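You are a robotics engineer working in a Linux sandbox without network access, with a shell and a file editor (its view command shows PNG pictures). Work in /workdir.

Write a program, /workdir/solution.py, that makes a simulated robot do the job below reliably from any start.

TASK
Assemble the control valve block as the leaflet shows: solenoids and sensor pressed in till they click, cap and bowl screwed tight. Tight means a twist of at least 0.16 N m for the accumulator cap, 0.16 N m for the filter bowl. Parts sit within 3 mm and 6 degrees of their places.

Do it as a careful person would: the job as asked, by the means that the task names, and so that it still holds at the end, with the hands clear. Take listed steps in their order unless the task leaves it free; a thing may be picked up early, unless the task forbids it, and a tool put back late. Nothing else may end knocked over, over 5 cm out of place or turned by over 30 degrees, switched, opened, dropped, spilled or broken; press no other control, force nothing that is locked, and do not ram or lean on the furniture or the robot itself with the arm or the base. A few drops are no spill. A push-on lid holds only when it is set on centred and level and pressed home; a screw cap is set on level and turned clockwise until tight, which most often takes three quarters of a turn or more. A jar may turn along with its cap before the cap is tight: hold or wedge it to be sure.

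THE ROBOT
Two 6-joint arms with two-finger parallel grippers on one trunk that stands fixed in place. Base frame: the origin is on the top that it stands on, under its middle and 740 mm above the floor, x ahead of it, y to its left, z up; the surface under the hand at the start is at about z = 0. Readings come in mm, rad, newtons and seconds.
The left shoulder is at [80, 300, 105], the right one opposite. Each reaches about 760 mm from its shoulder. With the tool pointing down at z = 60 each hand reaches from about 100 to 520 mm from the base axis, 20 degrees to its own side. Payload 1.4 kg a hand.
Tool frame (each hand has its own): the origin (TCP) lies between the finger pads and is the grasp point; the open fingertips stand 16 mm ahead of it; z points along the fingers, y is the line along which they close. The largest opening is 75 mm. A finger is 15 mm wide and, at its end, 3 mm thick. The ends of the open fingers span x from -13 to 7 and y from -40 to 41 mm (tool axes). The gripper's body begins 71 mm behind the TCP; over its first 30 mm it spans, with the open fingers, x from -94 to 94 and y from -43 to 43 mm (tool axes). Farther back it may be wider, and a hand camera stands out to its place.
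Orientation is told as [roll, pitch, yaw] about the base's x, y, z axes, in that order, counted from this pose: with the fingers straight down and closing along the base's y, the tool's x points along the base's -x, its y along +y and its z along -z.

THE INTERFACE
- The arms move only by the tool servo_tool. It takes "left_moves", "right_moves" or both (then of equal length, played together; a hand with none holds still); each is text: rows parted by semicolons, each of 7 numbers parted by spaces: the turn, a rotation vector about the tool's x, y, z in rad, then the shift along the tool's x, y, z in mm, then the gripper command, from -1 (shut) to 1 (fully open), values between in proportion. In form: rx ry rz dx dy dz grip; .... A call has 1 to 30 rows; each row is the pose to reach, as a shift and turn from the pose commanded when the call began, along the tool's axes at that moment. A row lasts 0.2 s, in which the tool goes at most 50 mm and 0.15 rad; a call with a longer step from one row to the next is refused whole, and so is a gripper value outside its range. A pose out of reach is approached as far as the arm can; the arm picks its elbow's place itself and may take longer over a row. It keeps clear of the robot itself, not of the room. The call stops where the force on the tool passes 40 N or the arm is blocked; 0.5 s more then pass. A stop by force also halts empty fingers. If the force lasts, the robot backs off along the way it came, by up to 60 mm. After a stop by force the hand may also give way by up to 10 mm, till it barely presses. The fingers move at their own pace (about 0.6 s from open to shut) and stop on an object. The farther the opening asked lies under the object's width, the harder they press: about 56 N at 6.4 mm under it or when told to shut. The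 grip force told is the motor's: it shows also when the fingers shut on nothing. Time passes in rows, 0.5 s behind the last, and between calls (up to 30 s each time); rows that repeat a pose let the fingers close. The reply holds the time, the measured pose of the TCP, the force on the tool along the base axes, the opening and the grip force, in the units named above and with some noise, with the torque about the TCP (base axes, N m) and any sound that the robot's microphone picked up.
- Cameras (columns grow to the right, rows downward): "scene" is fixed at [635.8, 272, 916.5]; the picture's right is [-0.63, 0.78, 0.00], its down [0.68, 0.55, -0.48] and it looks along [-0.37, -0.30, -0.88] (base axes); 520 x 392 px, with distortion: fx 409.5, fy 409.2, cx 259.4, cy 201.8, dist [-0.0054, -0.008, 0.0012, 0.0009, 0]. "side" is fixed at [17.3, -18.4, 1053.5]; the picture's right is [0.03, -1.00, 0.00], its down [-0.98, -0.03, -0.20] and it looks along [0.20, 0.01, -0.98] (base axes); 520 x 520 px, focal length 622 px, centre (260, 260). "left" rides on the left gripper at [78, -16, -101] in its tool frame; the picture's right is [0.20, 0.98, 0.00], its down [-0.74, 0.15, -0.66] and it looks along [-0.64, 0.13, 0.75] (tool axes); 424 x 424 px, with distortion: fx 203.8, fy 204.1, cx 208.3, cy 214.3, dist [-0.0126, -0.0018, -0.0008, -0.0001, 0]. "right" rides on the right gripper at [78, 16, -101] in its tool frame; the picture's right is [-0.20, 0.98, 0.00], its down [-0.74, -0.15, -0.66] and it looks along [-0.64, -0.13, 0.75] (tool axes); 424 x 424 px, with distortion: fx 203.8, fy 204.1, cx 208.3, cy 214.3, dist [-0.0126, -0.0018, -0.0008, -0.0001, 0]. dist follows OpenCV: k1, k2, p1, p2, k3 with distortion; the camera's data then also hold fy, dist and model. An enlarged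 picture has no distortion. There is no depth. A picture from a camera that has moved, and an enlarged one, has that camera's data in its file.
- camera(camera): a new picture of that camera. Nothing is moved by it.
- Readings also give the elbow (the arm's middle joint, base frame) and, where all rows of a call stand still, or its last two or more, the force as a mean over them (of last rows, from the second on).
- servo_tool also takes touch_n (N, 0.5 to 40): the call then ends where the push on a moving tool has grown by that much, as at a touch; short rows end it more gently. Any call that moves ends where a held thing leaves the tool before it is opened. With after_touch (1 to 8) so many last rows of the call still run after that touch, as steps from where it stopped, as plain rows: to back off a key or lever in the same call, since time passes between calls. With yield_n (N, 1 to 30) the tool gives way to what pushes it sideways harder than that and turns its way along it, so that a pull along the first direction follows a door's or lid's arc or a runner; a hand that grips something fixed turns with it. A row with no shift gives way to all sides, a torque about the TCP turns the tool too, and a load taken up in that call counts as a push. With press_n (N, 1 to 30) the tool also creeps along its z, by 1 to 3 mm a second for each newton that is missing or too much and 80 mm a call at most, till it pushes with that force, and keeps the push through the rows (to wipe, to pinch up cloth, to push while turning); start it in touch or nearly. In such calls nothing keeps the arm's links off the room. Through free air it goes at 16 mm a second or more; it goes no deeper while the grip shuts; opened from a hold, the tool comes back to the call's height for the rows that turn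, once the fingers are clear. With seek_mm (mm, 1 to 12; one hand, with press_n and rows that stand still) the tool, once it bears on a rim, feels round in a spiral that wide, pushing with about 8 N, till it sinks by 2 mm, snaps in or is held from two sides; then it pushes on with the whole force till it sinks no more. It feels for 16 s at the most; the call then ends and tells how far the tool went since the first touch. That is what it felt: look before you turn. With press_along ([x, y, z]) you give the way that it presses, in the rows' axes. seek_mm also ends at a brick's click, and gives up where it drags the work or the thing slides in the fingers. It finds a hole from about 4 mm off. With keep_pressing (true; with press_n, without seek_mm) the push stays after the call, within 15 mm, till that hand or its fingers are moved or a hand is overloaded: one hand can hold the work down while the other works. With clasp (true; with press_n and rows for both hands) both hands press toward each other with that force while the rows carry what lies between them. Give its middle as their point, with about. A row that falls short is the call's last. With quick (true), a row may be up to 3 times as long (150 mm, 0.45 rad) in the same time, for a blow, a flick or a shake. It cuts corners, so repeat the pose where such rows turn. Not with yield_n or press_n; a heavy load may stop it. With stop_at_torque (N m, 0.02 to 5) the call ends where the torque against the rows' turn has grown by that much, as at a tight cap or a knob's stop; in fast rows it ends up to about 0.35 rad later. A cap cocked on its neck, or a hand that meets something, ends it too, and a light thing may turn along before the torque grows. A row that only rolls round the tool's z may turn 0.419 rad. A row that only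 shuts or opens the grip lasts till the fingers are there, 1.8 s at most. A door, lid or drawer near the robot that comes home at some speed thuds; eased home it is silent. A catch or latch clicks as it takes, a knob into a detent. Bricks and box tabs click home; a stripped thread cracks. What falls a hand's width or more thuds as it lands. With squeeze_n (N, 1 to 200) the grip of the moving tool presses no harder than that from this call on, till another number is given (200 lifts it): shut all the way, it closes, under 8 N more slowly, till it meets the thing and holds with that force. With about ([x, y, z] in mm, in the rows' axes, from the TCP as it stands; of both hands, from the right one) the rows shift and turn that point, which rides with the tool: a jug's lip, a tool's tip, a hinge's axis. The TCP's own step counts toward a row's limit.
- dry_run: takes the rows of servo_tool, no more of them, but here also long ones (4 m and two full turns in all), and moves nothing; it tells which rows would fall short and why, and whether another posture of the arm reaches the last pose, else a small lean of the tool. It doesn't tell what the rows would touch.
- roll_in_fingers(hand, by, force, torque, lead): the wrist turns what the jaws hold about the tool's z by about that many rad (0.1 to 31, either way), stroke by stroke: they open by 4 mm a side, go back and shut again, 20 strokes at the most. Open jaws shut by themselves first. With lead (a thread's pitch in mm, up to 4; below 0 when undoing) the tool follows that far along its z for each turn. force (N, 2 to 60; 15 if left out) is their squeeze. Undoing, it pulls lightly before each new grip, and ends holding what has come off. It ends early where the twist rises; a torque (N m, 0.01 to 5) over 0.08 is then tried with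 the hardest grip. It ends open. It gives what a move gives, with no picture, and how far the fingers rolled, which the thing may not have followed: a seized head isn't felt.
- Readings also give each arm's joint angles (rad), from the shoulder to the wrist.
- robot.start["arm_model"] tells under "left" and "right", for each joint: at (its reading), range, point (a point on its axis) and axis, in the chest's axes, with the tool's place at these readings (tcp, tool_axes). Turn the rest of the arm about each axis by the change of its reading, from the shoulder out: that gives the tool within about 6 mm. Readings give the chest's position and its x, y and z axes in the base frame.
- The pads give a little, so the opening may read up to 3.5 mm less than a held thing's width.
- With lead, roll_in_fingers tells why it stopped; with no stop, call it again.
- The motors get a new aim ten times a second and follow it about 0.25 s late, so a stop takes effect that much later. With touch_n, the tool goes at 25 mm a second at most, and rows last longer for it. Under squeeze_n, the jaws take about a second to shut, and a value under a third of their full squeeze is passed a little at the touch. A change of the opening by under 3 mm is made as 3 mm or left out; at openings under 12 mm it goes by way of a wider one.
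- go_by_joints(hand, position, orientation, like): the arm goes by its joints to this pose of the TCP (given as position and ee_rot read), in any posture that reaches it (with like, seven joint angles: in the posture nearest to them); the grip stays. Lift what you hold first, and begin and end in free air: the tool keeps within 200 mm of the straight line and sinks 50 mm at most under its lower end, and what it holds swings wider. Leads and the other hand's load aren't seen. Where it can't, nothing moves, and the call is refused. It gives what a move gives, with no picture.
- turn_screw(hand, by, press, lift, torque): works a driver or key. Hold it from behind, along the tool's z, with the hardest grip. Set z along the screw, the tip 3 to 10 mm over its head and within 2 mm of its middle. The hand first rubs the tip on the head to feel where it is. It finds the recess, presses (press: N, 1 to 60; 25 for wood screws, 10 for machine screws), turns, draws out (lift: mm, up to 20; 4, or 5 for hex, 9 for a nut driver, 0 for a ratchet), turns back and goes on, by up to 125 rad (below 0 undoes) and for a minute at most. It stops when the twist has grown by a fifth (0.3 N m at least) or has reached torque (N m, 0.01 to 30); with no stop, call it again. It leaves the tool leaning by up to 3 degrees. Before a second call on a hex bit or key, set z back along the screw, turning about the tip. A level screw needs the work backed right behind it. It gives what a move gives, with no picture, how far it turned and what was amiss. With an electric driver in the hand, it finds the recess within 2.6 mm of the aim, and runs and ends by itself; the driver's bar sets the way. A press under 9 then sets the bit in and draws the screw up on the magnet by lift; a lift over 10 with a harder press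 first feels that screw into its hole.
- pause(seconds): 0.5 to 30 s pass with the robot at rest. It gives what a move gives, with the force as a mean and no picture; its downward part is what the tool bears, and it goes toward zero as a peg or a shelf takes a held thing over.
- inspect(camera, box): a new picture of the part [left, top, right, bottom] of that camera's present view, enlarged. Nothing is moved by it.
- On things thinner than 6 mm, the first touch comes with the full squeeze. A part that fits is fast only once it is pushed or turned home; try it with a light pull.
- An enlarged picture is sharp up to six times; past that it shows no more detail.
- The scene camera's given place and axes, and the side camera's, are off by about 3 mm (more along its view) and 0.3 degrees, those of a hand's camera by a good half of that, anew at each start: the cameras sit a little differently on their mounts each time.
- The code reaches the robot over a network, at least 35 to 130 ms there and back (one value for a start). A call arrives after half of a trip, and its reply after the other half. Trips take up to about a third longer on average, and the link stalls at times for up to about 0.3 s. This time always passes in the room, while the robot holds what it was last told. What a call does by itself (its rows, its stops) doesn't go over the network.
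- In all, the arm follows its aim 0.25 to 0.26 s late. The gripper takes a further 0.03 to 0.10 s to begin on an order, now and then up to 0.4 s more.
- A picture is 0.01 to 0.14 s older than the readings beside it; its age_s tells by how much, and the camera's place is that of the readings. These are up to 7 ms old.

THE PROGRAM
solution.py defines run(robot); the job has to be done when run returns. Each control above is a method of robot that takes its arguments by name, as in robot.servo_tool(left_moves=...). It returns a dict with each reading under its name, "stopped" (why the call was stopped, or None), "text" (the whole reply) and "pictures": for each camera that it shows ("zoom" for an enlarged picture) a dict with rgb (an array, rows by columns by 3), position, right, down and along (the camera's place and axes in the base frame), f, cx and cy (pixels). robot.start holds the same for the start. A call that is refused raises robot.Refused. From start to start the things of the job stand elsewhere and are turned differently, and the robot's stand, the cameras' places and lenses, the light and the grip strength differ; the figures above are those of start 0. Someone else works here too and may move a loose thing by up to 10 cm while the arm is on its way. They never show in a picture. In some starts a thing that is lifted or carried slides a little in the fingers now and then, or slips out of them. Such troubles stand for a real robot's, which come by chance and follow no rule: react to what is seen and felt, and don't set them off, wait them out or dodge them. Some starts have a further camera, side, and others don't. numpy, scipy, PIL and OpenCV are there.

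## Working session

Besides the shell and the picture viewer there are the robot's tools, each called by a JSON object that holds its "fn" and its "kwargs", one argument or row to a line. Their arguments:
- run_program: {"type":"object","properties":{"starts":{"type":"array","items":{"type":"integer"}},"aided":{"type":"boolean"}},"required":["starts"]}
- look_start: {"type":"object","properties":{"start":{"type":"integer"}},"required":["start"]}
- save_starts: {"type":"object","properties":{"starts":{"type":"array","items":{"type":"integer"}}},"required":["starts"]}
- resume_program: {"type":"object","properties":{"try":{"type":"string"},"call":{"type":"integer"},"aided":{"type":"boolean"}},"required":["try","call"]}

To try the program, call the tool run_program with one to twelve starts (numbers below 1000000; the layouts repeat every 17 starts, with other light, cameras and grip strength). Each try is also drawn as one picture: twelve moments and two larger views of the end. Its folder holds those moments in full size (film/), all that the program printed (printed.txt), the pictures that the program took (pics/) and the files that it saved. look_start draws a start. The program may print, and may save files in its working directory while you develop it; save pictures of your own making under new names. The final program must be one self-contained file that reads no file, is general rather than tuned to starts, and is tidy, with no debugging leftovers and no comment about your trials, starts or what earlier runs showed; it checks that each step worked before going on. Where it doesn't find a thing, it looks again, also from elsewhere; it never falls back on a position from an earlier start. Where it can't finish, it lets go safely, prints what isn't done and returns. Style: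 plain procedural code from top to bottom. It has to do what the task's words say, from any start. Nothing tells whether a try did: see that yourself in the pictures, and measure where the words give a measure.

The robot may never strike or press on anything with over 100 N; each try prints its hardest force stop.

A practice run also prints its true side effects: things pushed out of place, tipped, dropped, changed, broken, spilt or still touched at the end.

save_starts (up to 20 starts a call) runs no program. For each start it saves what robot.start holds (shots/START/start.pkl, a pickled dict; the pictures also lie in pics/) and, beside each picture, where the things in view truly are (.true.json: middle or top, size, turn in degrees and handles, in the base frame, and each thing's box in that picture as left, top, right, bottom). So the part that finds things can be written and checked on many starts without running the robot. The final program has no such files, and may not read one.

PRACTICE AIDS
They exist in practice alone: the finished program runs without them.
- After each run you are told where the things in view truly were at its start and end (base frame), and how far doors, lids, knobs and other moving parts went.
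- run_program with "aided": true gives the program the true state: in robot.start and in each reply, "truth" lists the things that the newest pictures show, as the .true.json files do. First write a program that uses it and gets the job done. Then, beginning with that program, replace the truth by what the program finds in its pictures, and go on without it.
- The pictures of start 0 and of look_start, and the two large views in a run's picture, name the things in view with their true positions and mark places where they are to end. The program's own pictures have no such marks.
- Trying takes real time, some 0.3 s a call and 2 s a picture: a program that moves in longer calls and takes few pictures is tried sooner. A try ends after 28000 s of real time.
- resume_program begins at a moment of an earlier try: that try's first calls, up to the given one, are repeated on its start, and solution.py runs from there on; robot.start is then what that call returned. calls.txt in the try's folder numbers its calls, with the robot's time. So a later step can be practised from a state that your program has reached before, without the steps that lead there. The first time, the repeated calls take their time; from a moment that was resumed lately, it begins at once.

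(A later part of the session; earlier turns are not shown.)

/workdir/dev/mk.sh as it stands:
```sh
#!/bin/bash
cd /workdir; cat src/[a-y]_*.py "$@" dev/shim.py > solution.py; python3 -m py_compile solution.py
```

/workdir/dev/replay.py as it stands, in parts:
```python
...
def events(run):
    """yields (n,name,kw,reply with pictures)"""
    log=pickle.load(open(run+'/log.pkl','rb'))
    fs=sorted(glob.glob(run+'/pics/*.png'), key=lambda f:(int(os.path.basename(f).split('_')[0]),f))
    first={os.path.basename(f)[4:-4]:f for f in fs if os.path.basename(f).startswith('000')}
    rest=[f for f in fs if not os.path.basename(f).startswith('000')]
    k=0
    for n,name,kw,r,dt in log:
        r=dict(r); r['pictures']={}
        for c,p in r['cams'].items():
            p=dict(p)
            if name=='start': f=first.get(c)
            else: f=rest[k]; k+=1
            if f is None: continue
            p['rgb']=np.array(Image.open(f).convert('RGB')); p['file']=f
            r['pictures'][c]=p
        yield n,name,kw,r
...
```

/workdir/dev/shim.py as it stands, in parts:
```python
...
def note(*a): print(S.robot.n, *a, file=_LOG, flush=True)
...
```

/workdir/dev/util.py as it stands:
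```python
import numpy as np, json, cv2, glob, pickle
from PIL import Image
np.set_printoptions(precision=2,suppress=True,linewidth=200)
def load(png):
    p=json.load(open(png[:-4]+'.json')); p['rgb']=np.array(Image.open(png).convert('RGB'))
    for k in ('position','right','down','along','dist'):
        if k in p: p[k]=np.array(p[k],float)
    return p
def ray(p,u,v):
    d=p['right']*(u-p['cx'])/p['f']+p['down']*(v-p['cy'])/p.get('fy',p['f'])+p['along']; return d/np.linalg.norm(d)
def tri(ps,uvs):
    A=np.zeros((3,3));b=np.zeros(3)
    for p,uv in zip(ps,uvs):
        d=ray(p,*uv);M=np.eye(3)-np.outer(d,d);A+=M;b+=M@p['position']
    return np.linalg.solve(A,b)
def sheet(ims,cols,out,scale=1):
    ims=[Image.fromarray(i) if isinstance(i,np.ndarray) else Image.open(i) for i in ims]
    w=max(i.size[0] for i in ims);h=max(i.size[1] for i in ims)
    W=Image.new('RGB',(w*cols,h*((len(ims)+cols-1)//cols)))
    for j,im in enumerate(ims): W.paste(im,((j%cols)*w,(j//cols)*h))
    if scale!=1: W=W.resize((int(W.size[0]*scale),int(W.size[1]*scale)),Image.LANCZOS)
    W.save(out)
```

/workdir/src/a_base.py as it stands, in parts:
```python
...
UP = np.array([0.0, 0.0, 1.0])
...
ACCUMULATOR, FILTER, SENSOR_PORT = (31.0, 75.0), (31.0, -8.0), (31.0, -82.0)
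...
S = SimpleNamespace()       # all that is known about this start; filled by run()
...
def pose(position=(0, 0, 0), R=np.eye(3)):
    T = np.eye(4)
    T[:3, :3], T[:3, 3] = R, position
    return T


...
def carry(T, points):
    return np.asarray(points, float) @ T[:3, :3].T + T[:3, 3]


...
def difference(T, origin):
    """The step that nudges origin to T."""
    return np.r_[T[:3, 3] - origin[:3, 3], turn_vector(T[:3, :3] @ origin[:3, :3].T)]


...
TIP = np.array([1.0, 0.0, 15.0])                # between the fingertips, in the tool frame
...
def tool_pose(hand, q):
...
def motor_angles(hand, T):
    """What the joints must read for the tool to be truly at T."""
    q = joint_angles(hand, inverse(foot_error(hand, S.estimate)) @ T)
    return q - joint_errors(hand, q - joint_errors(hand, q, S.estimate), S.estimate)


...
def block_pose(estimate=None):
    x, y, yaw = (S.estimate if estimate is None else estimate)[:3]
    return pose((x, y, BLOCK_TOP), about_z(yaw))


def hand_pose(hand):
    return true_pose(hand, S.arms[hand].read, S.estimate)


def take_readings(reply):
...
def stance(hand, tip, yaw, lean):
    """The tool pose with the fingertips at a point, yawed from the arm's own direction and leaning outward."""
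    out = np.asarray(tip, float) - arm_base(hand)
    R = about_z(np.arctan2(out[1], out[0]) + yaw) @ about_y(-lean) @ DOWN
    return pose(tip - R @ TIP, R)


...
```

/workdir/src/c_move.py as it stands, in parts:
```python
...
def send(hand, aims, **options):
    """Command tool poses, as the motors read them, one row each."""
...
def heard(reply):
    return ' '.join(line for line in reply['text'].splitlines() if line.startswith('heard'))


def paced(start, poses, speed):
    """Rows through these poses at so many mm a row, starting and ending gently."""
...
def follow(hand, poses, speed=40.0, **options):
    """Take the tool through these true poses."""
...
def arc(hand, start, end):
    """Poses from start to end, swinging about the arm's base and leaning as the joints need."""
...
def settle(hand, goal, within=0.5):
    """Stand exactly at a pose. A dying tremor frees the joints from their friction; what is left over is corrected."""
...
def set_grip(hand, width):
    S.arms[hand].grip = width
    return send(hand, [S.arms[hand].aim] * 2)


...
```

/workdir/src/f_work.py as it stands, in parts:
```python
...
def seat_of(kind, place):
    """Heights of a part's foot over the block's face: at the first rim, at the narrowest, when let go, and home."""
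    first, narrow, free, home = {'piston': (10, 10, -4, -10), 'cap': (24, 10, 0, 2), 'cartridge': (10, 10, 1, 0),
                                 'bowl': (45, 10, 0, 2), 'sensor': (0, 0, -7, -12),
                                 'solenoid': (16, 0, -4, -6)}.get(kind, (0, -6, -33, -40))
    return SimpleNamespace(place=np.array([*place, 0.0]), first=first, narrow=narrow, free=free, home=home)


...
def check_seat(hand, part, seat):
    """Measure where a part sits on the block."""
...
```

```bash
cd /workdir && tail -8 runs/014_start0/notes.txt | cut -c1-200; echo; cut -c1-260 runs/014_start3/notes.txt
```

```text
81    lower [-0.47 -0.05 -5.02] lag 2.6 [ 2.3 -1.1 -0.2]
85 seat piston [-0.32 -0.05 -8.96] [-0.23 -0.05] share 0.40 59
85 seat piston [-0.34  0.03 -8.73] [-0.48  0.03] share 0.39 58
85 seat piston [ 0.01 -0.24 -3.43] [ 0.02 -0.32] share 0.17 25
85 seat piston [-0.28 -0.05 -2.03] [-0.34 -0.09] share 0.10 15
85 ===== cap left [ 0.06  0.43  1.71  0.63  1.57 -0.  ] [ 0.77  0.26  1.7   0.81  1.57 -0.  ]
88 examine cap merit 0.03 moved [ 11.81 -11.62   0.47] at [489.81 262.55   0.47] share 0.01 2
88    tilted [490.08 264.21   0.13] [-0.18 -0.21  0.96] share 0.06 11

46 block [311.15 147.8   -0.  ] [('cartridge', array([187. , 181.8])), ('solenoid', array([ 211. , -142.2])), ('solenoid', array([223. , -52.2])), ('bowl', array([562. , 487.8])), ('green', array([145. , 196.8])), ('red', array([265. , 472.8])), ('solenoid', a
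46 ===== piston left [-0.65  0.4   1.7   0.67  1.57 -0.  ] [ 0.27 -0.1   2.09  0.78  1.57 -0.  ]
50 examine piston merit 0.39 moved [-0.5  -1.02  1.12] at [390.5  549.78   1.12] share 0.65 167
51    settle [-0.26 -0.15 -0.27 -0.05  0.11  0.21]
54 examine piston merit 0.37 moved [-0.5   0.77 -0.  ] at [390.   550.55   1.11] share 0.62 154
54    tilted [387.64 549.25   2.32] [0.08 0.02 1.  ] share 0.51 129
55    settle [ 0.13  0.65  0.34 -0.07  0.04 -0.04]
56 width 22.4
58 hold change [ 0.1  -0.68 -0.66] [-0.29 -0.32  0.11] share 0.72 108 w 22.4
61 hold change [-0.52  0.38  0.15] [ 0.01 -0.02 -0.  ] share 0.75 114 w 22.4
61 regard [-0.19 -0.26  0.24 -0.    0.   -0.02]
62    settle [ 0.25 -0.74 -0.08 -0.02 -0.54 -0.11]
64 hold change [ 0.12 -0.57 -0.15] [ 0.01 -0.15 -0.  ] share 0.75 114 w 22.4
64 regard [ 0.35  0.19  0.11 -0.04 -0.    0.1 ]
65    settle [-0.31 -0.2  -0.41 -0.14  0.06  0.13]
65    lower [ 0.34  0.28 14.41] lag 0.0 [ 0.9 -0.5 -0.9]
66    lower [-0.3  -0.4  10.71] lag 0.3 [ 0.4 -0.4  1. ]
67    lower [-0.45  0.35  6.12] lag -0.3 [ 0.7 -1.   0.1]
68    lower [-0.34 -0.16  3.12] lag 0.7 [0.6 0.3 0.3]
69    lower [-0.18 -0.05 -0.58] lag 1.0 [-0.7  0.5  0. ]
70    lower [-0.49 -0.11 -3.98] lag 1.0 [-0.1  0.6  0.1]
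74 seat piston [ -0.09   0.1  -11.17] [-1.13  0.09] share 0.67 98
74 seat piston [-0.05  0.06 -7.71] [-0.45  0.07] share 0.42 61
74 seat piston [-0.06  0.1  -4.96] [-0.09 -0.06] share 0.35 50
74 seat piston [-0.06  0.06 -2.07] [ 0.13 -0.  ] share 0.19 27
74 ===== cap left [ 0.36  0.59  1.44  0.86  1.57 -0.  ] [ 0.27  0.02  1.97  0.91  1.57 -0.  ]
77 examine cap merit 0.48 moved [-0.2   0.43  1.17] at [465.8  149.23   1.17] share 0.92 178
78    settle [-1.88  0.09 -0.41  0.19  0.32 -0.16]
79    settle [-0.08  0.28 -0.92  0.08 -0.06 -0.04]
82 examine cap merit 0.44 moved [ 0.13  0.81 -0.27] at [465.93 150.03   0.91] share 0.96 181
83    settle [ 0.16  0.39 -2.18  0.1   0.12 -0.05]
84 width 38.4
86 hold change [-0.2  -0.5  -0.17] [-0.1  -0.02  0.03] share 0.99 106 w 38.4
89 hold change [-0.09 -0.43  0.75] [ 0.05  0.06 -0.01] share 0.97 103 w 38.4
89 regard [0.32 0.8  0.01 0.01 0.05 0.24]
90    settle [ 0.82 -0.12  2.78 -0.25 -0.47  0.23]
92 hold change [ 0.14  0.14 -0.3 ] [-0.06  0.05  0.01] share 0.99 105 w 38.4
92 regard [ 0.14  0.26  0.14 -0.01  0.04  0.1 ]
93    settle [ 0.81 -0.72  0.05  0.09 -0.12 -0.04]
94    settle [-1.57  0.18 -0.84  0.01  0.32 -0.09]
95    settle [ 0.51 -0.13  0.06 -0.11  0.    0.02]
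96    settle [-0.18  0.18 -0.04  0.18  0.15 -0.04]
96    lower [ 0.25 -0.25 28.06] lag 0.0 [ 0.2  0.3 -0.3]
97    lower [ 0.52 -0.36 26.16] lag 2.1 [-0.6  0.9  0. ]
98    lower [ 0.   -0.02 22.35] lag 2.3 [ 0.2 -1.   0.6]
99    lower [ 0.42 -0.43 18.26] lag 2.2 [0.3 0.2 0.3]
100    lower [-0.24 -0.11 14.26] lag 2.2 [-0.2 -0.2 -0.4]
101    lower [ 0.22 -0.6  10.45] lag 2.4 [ 0.  -0.6 -0.4]
102    lower [-0.9   0.29  6.94] lag 2.9 [ 0.6 -0.7  2. ]
103    lower [-0.9   0.09  6.84] lag 6.8 [ 0.3 -0.7  5.6]
107 seat cap [-0.85  0.09  4.86] [-0.41  0.12] share 0.58 65
107 seat cap [-0.91  0.11  7.45] [-0.28  0.06] share 0.97 103
107 seat cap [-0.93  0.11  7.48] [-0.31  0.04] share 0.97 103
107 seat cap [-1.    0.12 11.71] [-0.09  0.01] share 0.48 48
110 seat cap [-0.77  0.08  7.68] [-0.32  0.  ] share 0.97 157
110 seat cap [-0.77  0.08  7.69] [-0.32  0.  ] share 0.97 157
110 seat cap [-0.78  0.08  7.71] [-0.32  0.  ] share 0.97 157
110 seat cap [-0.79  0.08  7.73] [-0.32  0.  ] share 0.97 157
111    settle [-0.45  0.34 -1.59  0.06  0.06 -0.01]
112    settle [-0.88  0.26 -0.69  0.05  0.19  0.11]
113    settle [ 0.95 -0.04  1.91  0.01 -0.09 -0.35]
114    settle [-0.2   0.66  0.52 -0.1   0.12  0.16]
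115    settle [ 0.68 -0.24  0.11 -0.02 -0.2  -0.12]
116 roll [ -0.43  -0.78 -10.69  -0.    -0.56  34.78] t: 249.8
left_position: [338.3, 223.5, 74.8]
left_ee_rot: [-0.012, 0.0, 0.285]
left_contact_force: [-0.3, -0.7, -0.1]
left_mean force: [-0.21, 0.41, -0.23]
left_wrist_torque: [0.02, -0.01, 0.0]
left_grip_width: 75.2
left_grasp_force: 0.2
left_joint angles: [0.192, 0.222, 0.0, 1.778, 1.136, 1.56, 0.476]
left_elbow: [136.9, 285.1, 363.2]
fingers rolled: 12.008
strokes: 6
118 seat cap [-0.59 -0.35  3.42] [-0.3  -0.11] share 0.96 157
118 seat cap [-0.6  -0.35  3.43] [-0.3  -0.11] share 0.96 157
118 seat cap [-0.62 -0.35  7.69] [-0.25 -0.04] share 0.41 63
118 seat cap [-0.64 -0.35 10.09] [-0.19 -0.08] share 0.38 57
119 roll [  -1.63   -0.47   20.68    0.28    0.02 -121.79] t: 314.3
left_position: [340.6, 218.9, 105.4]
left_ee_rot: [0.009, -0.012, -2.462]
left_contact_force: [0.1, -0.4, 0.1]
left_mean force: [-0.02, -0.05, 0.0]
left_wrist_torque: [0.03, 0.03, -0.01]
left_grip_width: 0.0
left_grasp_force: 9.1
left_joint angles: [0.407, -0.009, 0.0, 1.911, 1.237, 1.557, -2.056]
left_elbow: [75.9, 293.0, 369.1]
fingers rolled: 5.411
strokes: 3
stopped: the grip shut on nothing
121 seat cap [0.25 0.47 1.86] [0.09 0.2 ] share 0.99 152
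121 seat cap [0.26 0.47 1.88] [0.09 0.2 ] share 0.99 152
121 seat cap [0.13 0.3  8.47] [0.05 0.16] share 0.46 69
121 seat cap [ 0.11  0.27 10.75] [0.09 0.22] share 0.41 59
122 ===== cartridge left [ 0.82 -0.55  2.57  0.79  1.75  0.49] [ 0.52  0.02  1.94  0.81  1.57 -0.  ]
```

View /workdir/runs/014_start3/film.png

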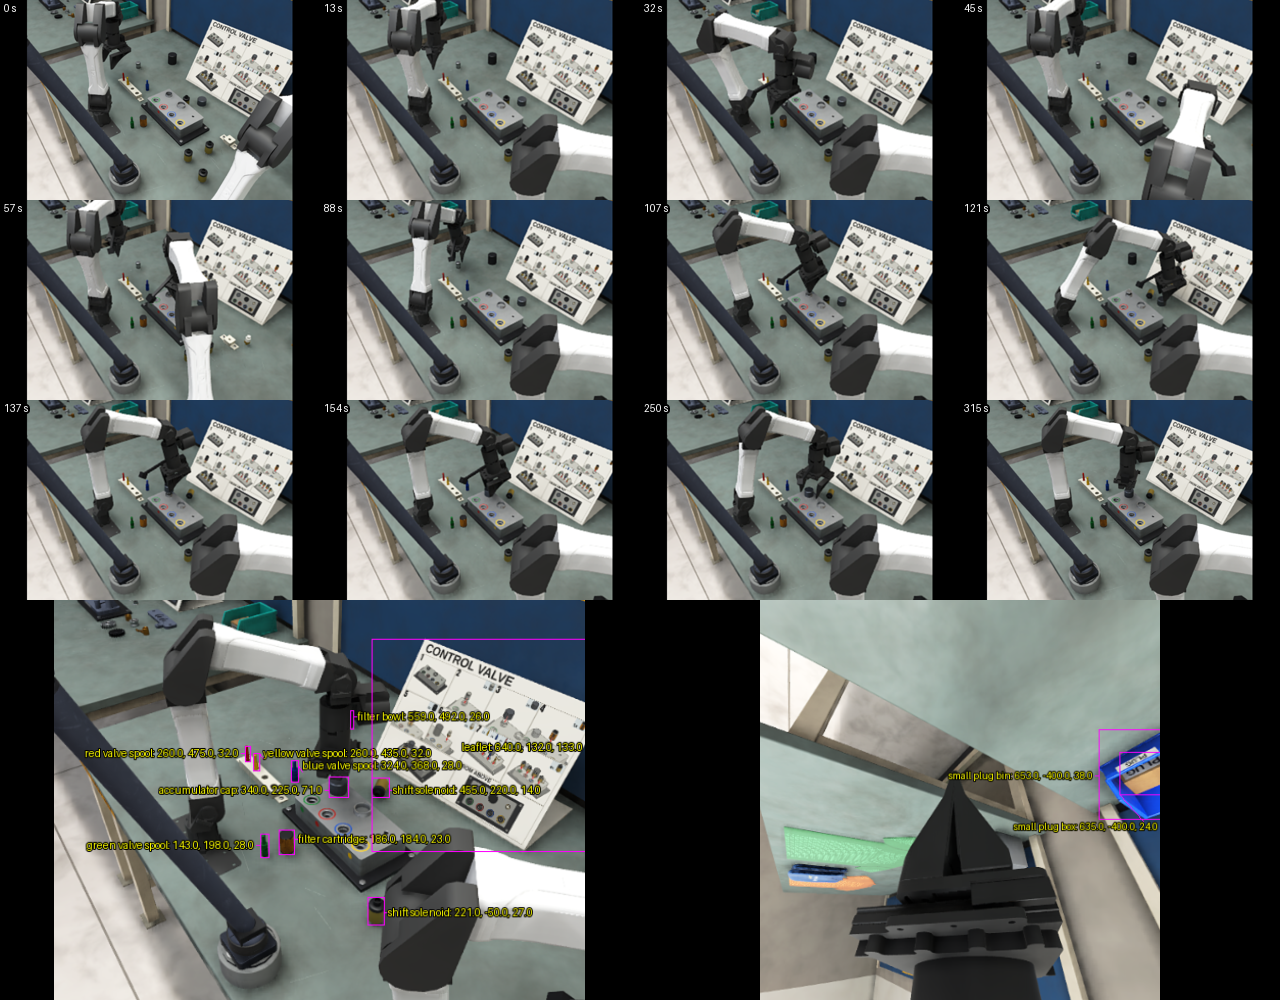

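```bash
cd /workdir/dev && cat > pv.py <<'EOF'
"""pv.py run out cols n1 n2 ... : sheet of the pictures taken at those calls (a-b = all in range)"""
from replay import *
run='/workdir/runs/'+sys.argv[1]; want=set()
for a in sys.argv[4:]:
    lo,_,hi=a.partition('-'); want|=set(range(int(lo),int(hi or lo)+1))
log=pickle.load(open(run+'/log.pkl','rb'))
fs=[f for f in sorted(glob.glob(run+'/pics/*.png'), key=lambda f:(int(os.path.basename(f).split('_')[0]),f)) if not os.path.basename(f).startswith('000')]
k=0; ims=[]
for n,name,kw,r,dt in log:
    if name in('camera','inspect'):
        if n in want:
            im=cv2.resize(np.array(Image.open(fs[k]).convert('RGB')),(424,424),interpolation=cv2.INTER_AREA); cv2.putText(im,str(n),(4,18),0,.6,(255,255,0),2); ims.append(im)
        k+=1
sheet(ims,int(sys.argv[3]),'/tmp/'+sys.argv[2]+'.png',min(1,1400/424/int(sys.argv[3])))
EOF
python3 pv.py 014_start3 a 3 76 80 81 86 87 105; grep -n "" ../runs/014_start3/calls.txt | sed -n 74,90p; ls ../runs/014_start3/film
```

```text
74:74 111.9 s inspect
75:75 113.8 s servo_tool
76:76 113.9 s camera
77:77 114.0 s inspect
78:78 117.5 s servo_tool
79:79 120.7 s servo_tool
80:80 122.1 s servo_tool
81:81 122.1 s camera
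82:82 122.2 s inspect
83:83 125.4 s servo_tool
84:84 126.6 s servo_tool
85:85 128.0 s servo_tool
86:86 128.2 s inspect
87:87 130.0 s servo_tool
88:88 130.1 s camera
89:89 130.2 s inspect
90:90 133.6 s servo_tool
00_0s.png
01_13s.png
02_32s.png
03_45s.png
04_57s.png
05_88s.png
06_107s.png
07_121s.png
08_137s.png
09_154s.png
10_250s.png
11_315s.png
```

View /tmp/a.png

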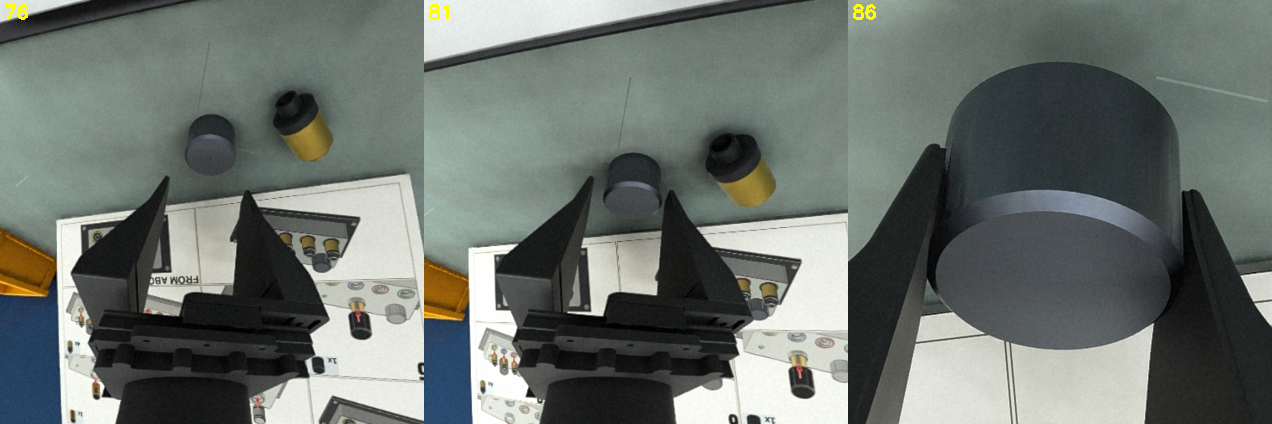

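```bash
cd /workdir/dev && python3 pv.py 014_start3 a 3 59-73 && python3 - <<'EOF'
from util import *
fs=sorted(glob.glob('../runs/014_start3/film/*.png'))
ims=[np.array(Image.open(f).convert('RGB').crop((220,120,440,300)).resize((440,360),Image.LANCZOS)) for f in fs[4:10]]
print(Image.open(fs[0]).size)
sheet(ims,3,'/tmp/b.png')
log=pickle.load(open('../runs/014_start3/log.pkl','rb'))
for n,name,kw,r,dt in log:
    if 70<=n<=78 and name=='servo_tool': print(n,r['t'],r['left_position'],r['left_ee_rot'],r['left_contact_force'],[l for l in r['text'].splitlines() if 'heard' in l], len(kw['left_moves'].split(';')))
EOF
```

```text
(640, 400)
70 109.6 [336.9, 226.1, 84.8] [0.005, -0.361, -0.323] [-0.1, 0.6, 0.1] [] 2
71 110.6 [338.5, 226.0, 84.8] [0.005, -0.368, -0.323] [0.1, 0.4, 0.0] [] 2
72 111.7 [339.8, 225.7, 109.0] [0.005, -0.37, -0.323] [-0.7, 0.3, -0.4] [] 3
75 113.8 [466.2, 151.0, 71.6] [0.0, -0.267, -0.41] [2.0, 0.6, 1.8] [] 6
78 117.5 [464.6, 151.4, 51.7] [-0.002, -0.262, -0.412] [0.6, 0.3, -0.6] [] 15
```

View /tmp/a.png

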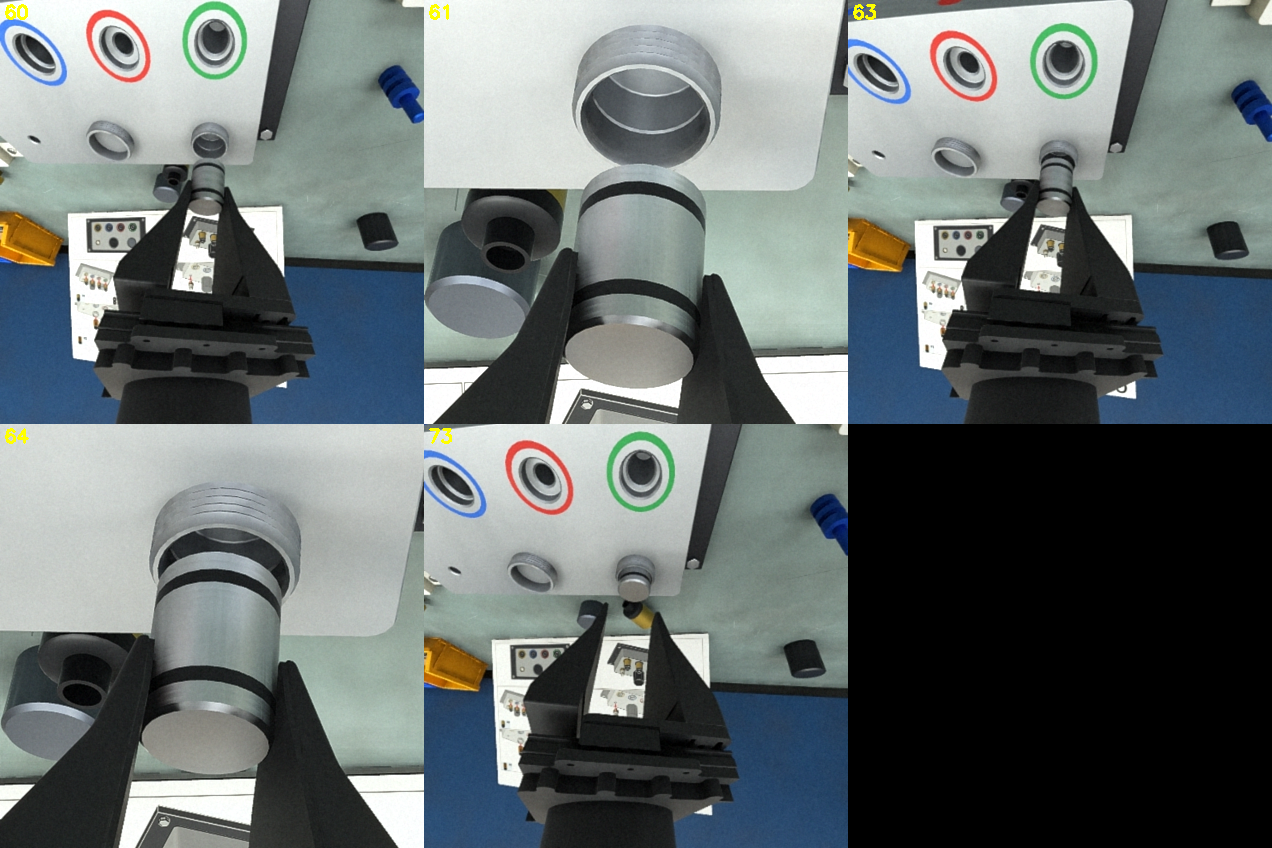

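View /tmp/b.png

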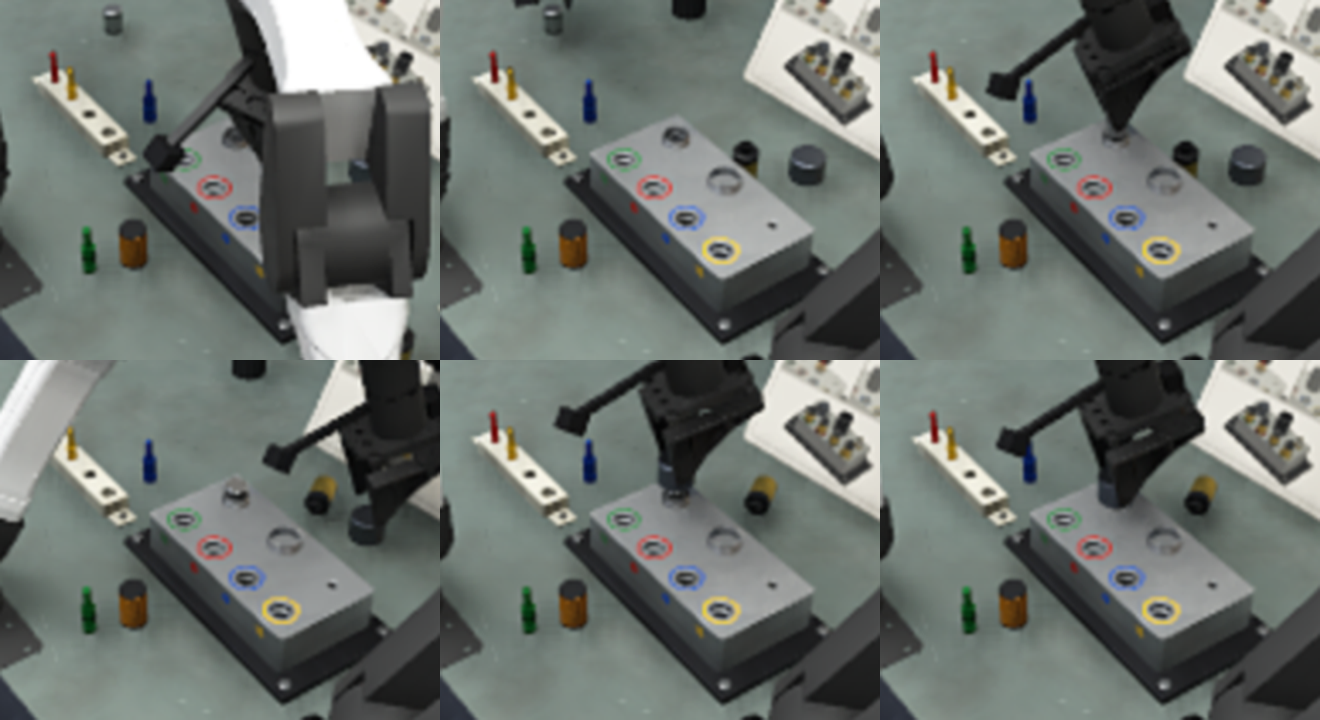

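```bash
cd /workdir && cat > dev/res.py <<'EOF'
"""res.py run state_call : prints a header that restores S from that checkpoint"""
import sys,pickle,base64,zlib,numpy as np
d=pickle.load(open('/workdir/runs/%s/state_%s.pkl'%(sys.argv[1],sys.argv[2]),'rb'))
for a in d['arms'].values():
    for k in ('view','plain'):
        v=getattr(a,k,None)
        if v is not None: v.rgb=np.zeros((1,1,3),np.float32); v.maps=None
print('''
def restore(robot):
    import pickle, base64, zlib
    vars(S).clear(); vars(S).update(pickle.loads(zlib.decompress(base64.b64decode(%r))))
    S.robot = robot
    if 'left_position' in robot.start: take_readings(robot.start)
    for arm in S.arms.values():
        arm.aim = arm.read
        if arm.held is None: arm.grip = arm.width
'''%base64.b64encode(zlib.compress(pickle.dumps(d))).decode())
EOF
ls runs/014_start3; python3 dev/res.py 014_start3 108 > /tmp/r.py; cat > dev/e9.py <<'EOF'

def run(robot):
    restore(robot)
    hand = 'left'; arm = S.arms[hand]
    part = [p for p in S.parts if p.kind == 'cap'][0]; seat = seat_of('cap', ACCUMULATOR)
    axis = carry(block_pose(), seat.place); total = 0
    def at(yaw, z):
        tip = axis + (z + 11) * UP
        return pose(tip + TIP[2] * UP, stance(hand, tip, yaw, 0)[:3, :3])
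    set_grip(hand, 49)
    for stroke in range(5):
        z = 3.0
        follow(hand, arc(hand, hand_pose(hand), at(1.2, z)), 14); settle(hand, at(1.2, z), 0.8)
        set_grip(hand, 0); yaw = 1.2; t0 = arm.torque[2]
        note('gripped', arm.width, arm.torque, arm.force)
        while yaw > -1.2:
            step = 0.2 if arm.torque[2] < 0.09 else 0.02
            yaw -= step; total += step
            r = send(hand, paced(arm.aim, [tool_pose(hand, motor_angles(hand, at(yaw, z)))], 5))
            note('turn %.2f' % total, 'lag', difference(at(yaw, z), hand_pose(hand)) * [1, 1, 1, 1000, 1000, 1000], arm.torque, arm.force, arm.width, r['stopped'], heard(r))
            if arm.torque[2] > 1.2 or heard(r): break
        set_grip(hand, 49)
        check_seat(hand, part, seat)
        if yaw > -1.2: break
EOF
dev/mk.sh /tmp/r.py dev/e9.py
```

```text
calls.txt
film
film.png
log.pkl
notes.txt
pics
printed.txt
solution.py
state_108.pkl
state_122.pkl
state_46.pkl
state_74.pkl
```

{"fn": "resume_program", "kwargs": {
  "try": "014_start3",
  "call": 116
}}

```text
start 3: the program ran to its end; ended at 498 s after 213 calls; force stops 0; side effects: vb cover is still touched; picture: runs/015_start3/film.png
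truly, at the start (base frame, mm): green valve spool middle [143.0, 198.0, 28.0], turned -107.0 degrees; red valve spool middle [260.0, 475.0, 32.0], turned -90.0 degrees; blue valve spool middle [324.0, 368.0, 28.0], turned 77.0 degrees; yellow valve spool middle [260.0, 435.0, 32.0], turned -90.0 degrees; accumulator piston middle [387.0, 553.0, 17.0], turned 36.0 degrees; filter cartridge middle [186.0, 184.0, 23.0], turned -162.0 degrees; shift solenoid middle [208.0, -140.0, 27.0], turned -77.0 degrees; shift solenoid middle [400.0, 181.0, 27.0], turned 122.0 degrees; shift solenoid middle [305.0, -65.0, 27.0], turned -124.0 degrees; shift solenoid middle [221.0, -50.0, 27.0], turned 155.0 degrees; accumulator cap middle [465.0, 152.0, 14.0], turned 60.0 degrees; filter bowl middle [559.0, 492.0, 26.0], turned -144.0 degrees; pressure sensor middle [446.0, -119.0, 22.0], turned -78.0 degrees; small seal box middle [635.0, -270.0, 24.0], turned -92.0 degrees; small plug box middle [635.0, -400.0, 24.0], turned -90.0 degrees; small seal bin middle [653.0, -270.0, 38.0], turned -91.0 degrees
truly, at the end (base frame, mm): green valve spool middle [143.0, 198.0, 28.0], turned -107.0 degrees; red valve spool middle [260.0, 475.0, 32.0], turned -90.0 degrees; blue valve spool middle [324.0, 368.0, 28.0], turned 77.0 degrees; yellow valve spool middle [260.0, 435.0, 32.0], turned -90.0 degrees; accumulator piston middle [340.0, 225.0, 61.0], turned -16.0 degrees; filter cartridge middle [186.0, 184.0, 23.0], turned -162.0 degrees; shift solenoid middle [208.0, -140.0, 27.0], turned -77.0 degrees; shift solenoid middle [455.0, 220.0, 14.0], turned 125.0 degrees; shift solenoid middle [305.0, -65.0, 27.0], turned -124.0 degrees; shift solenoid middle [221.0, -50.0, 27.0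], turned 155.0 degrees; accumulator cap middle [340.0, 225.0, 70.0], turned 65.0 degrees; filter bowl middle [559.0, 492.0, 26.0], turned -144.0 degrees; pressure sensor middle [446.0, -119.0, 22.0], turned -78.0 degrees; leaflet middle [640.0, 132.0, 133.0], turned -83.0 degrees; small plug box middle [635.0, -400.0, 24.0], turned -90.0 degrees; small plug bin middle [653.0, -400.0, 38.0], turned -89.0 degrees
```

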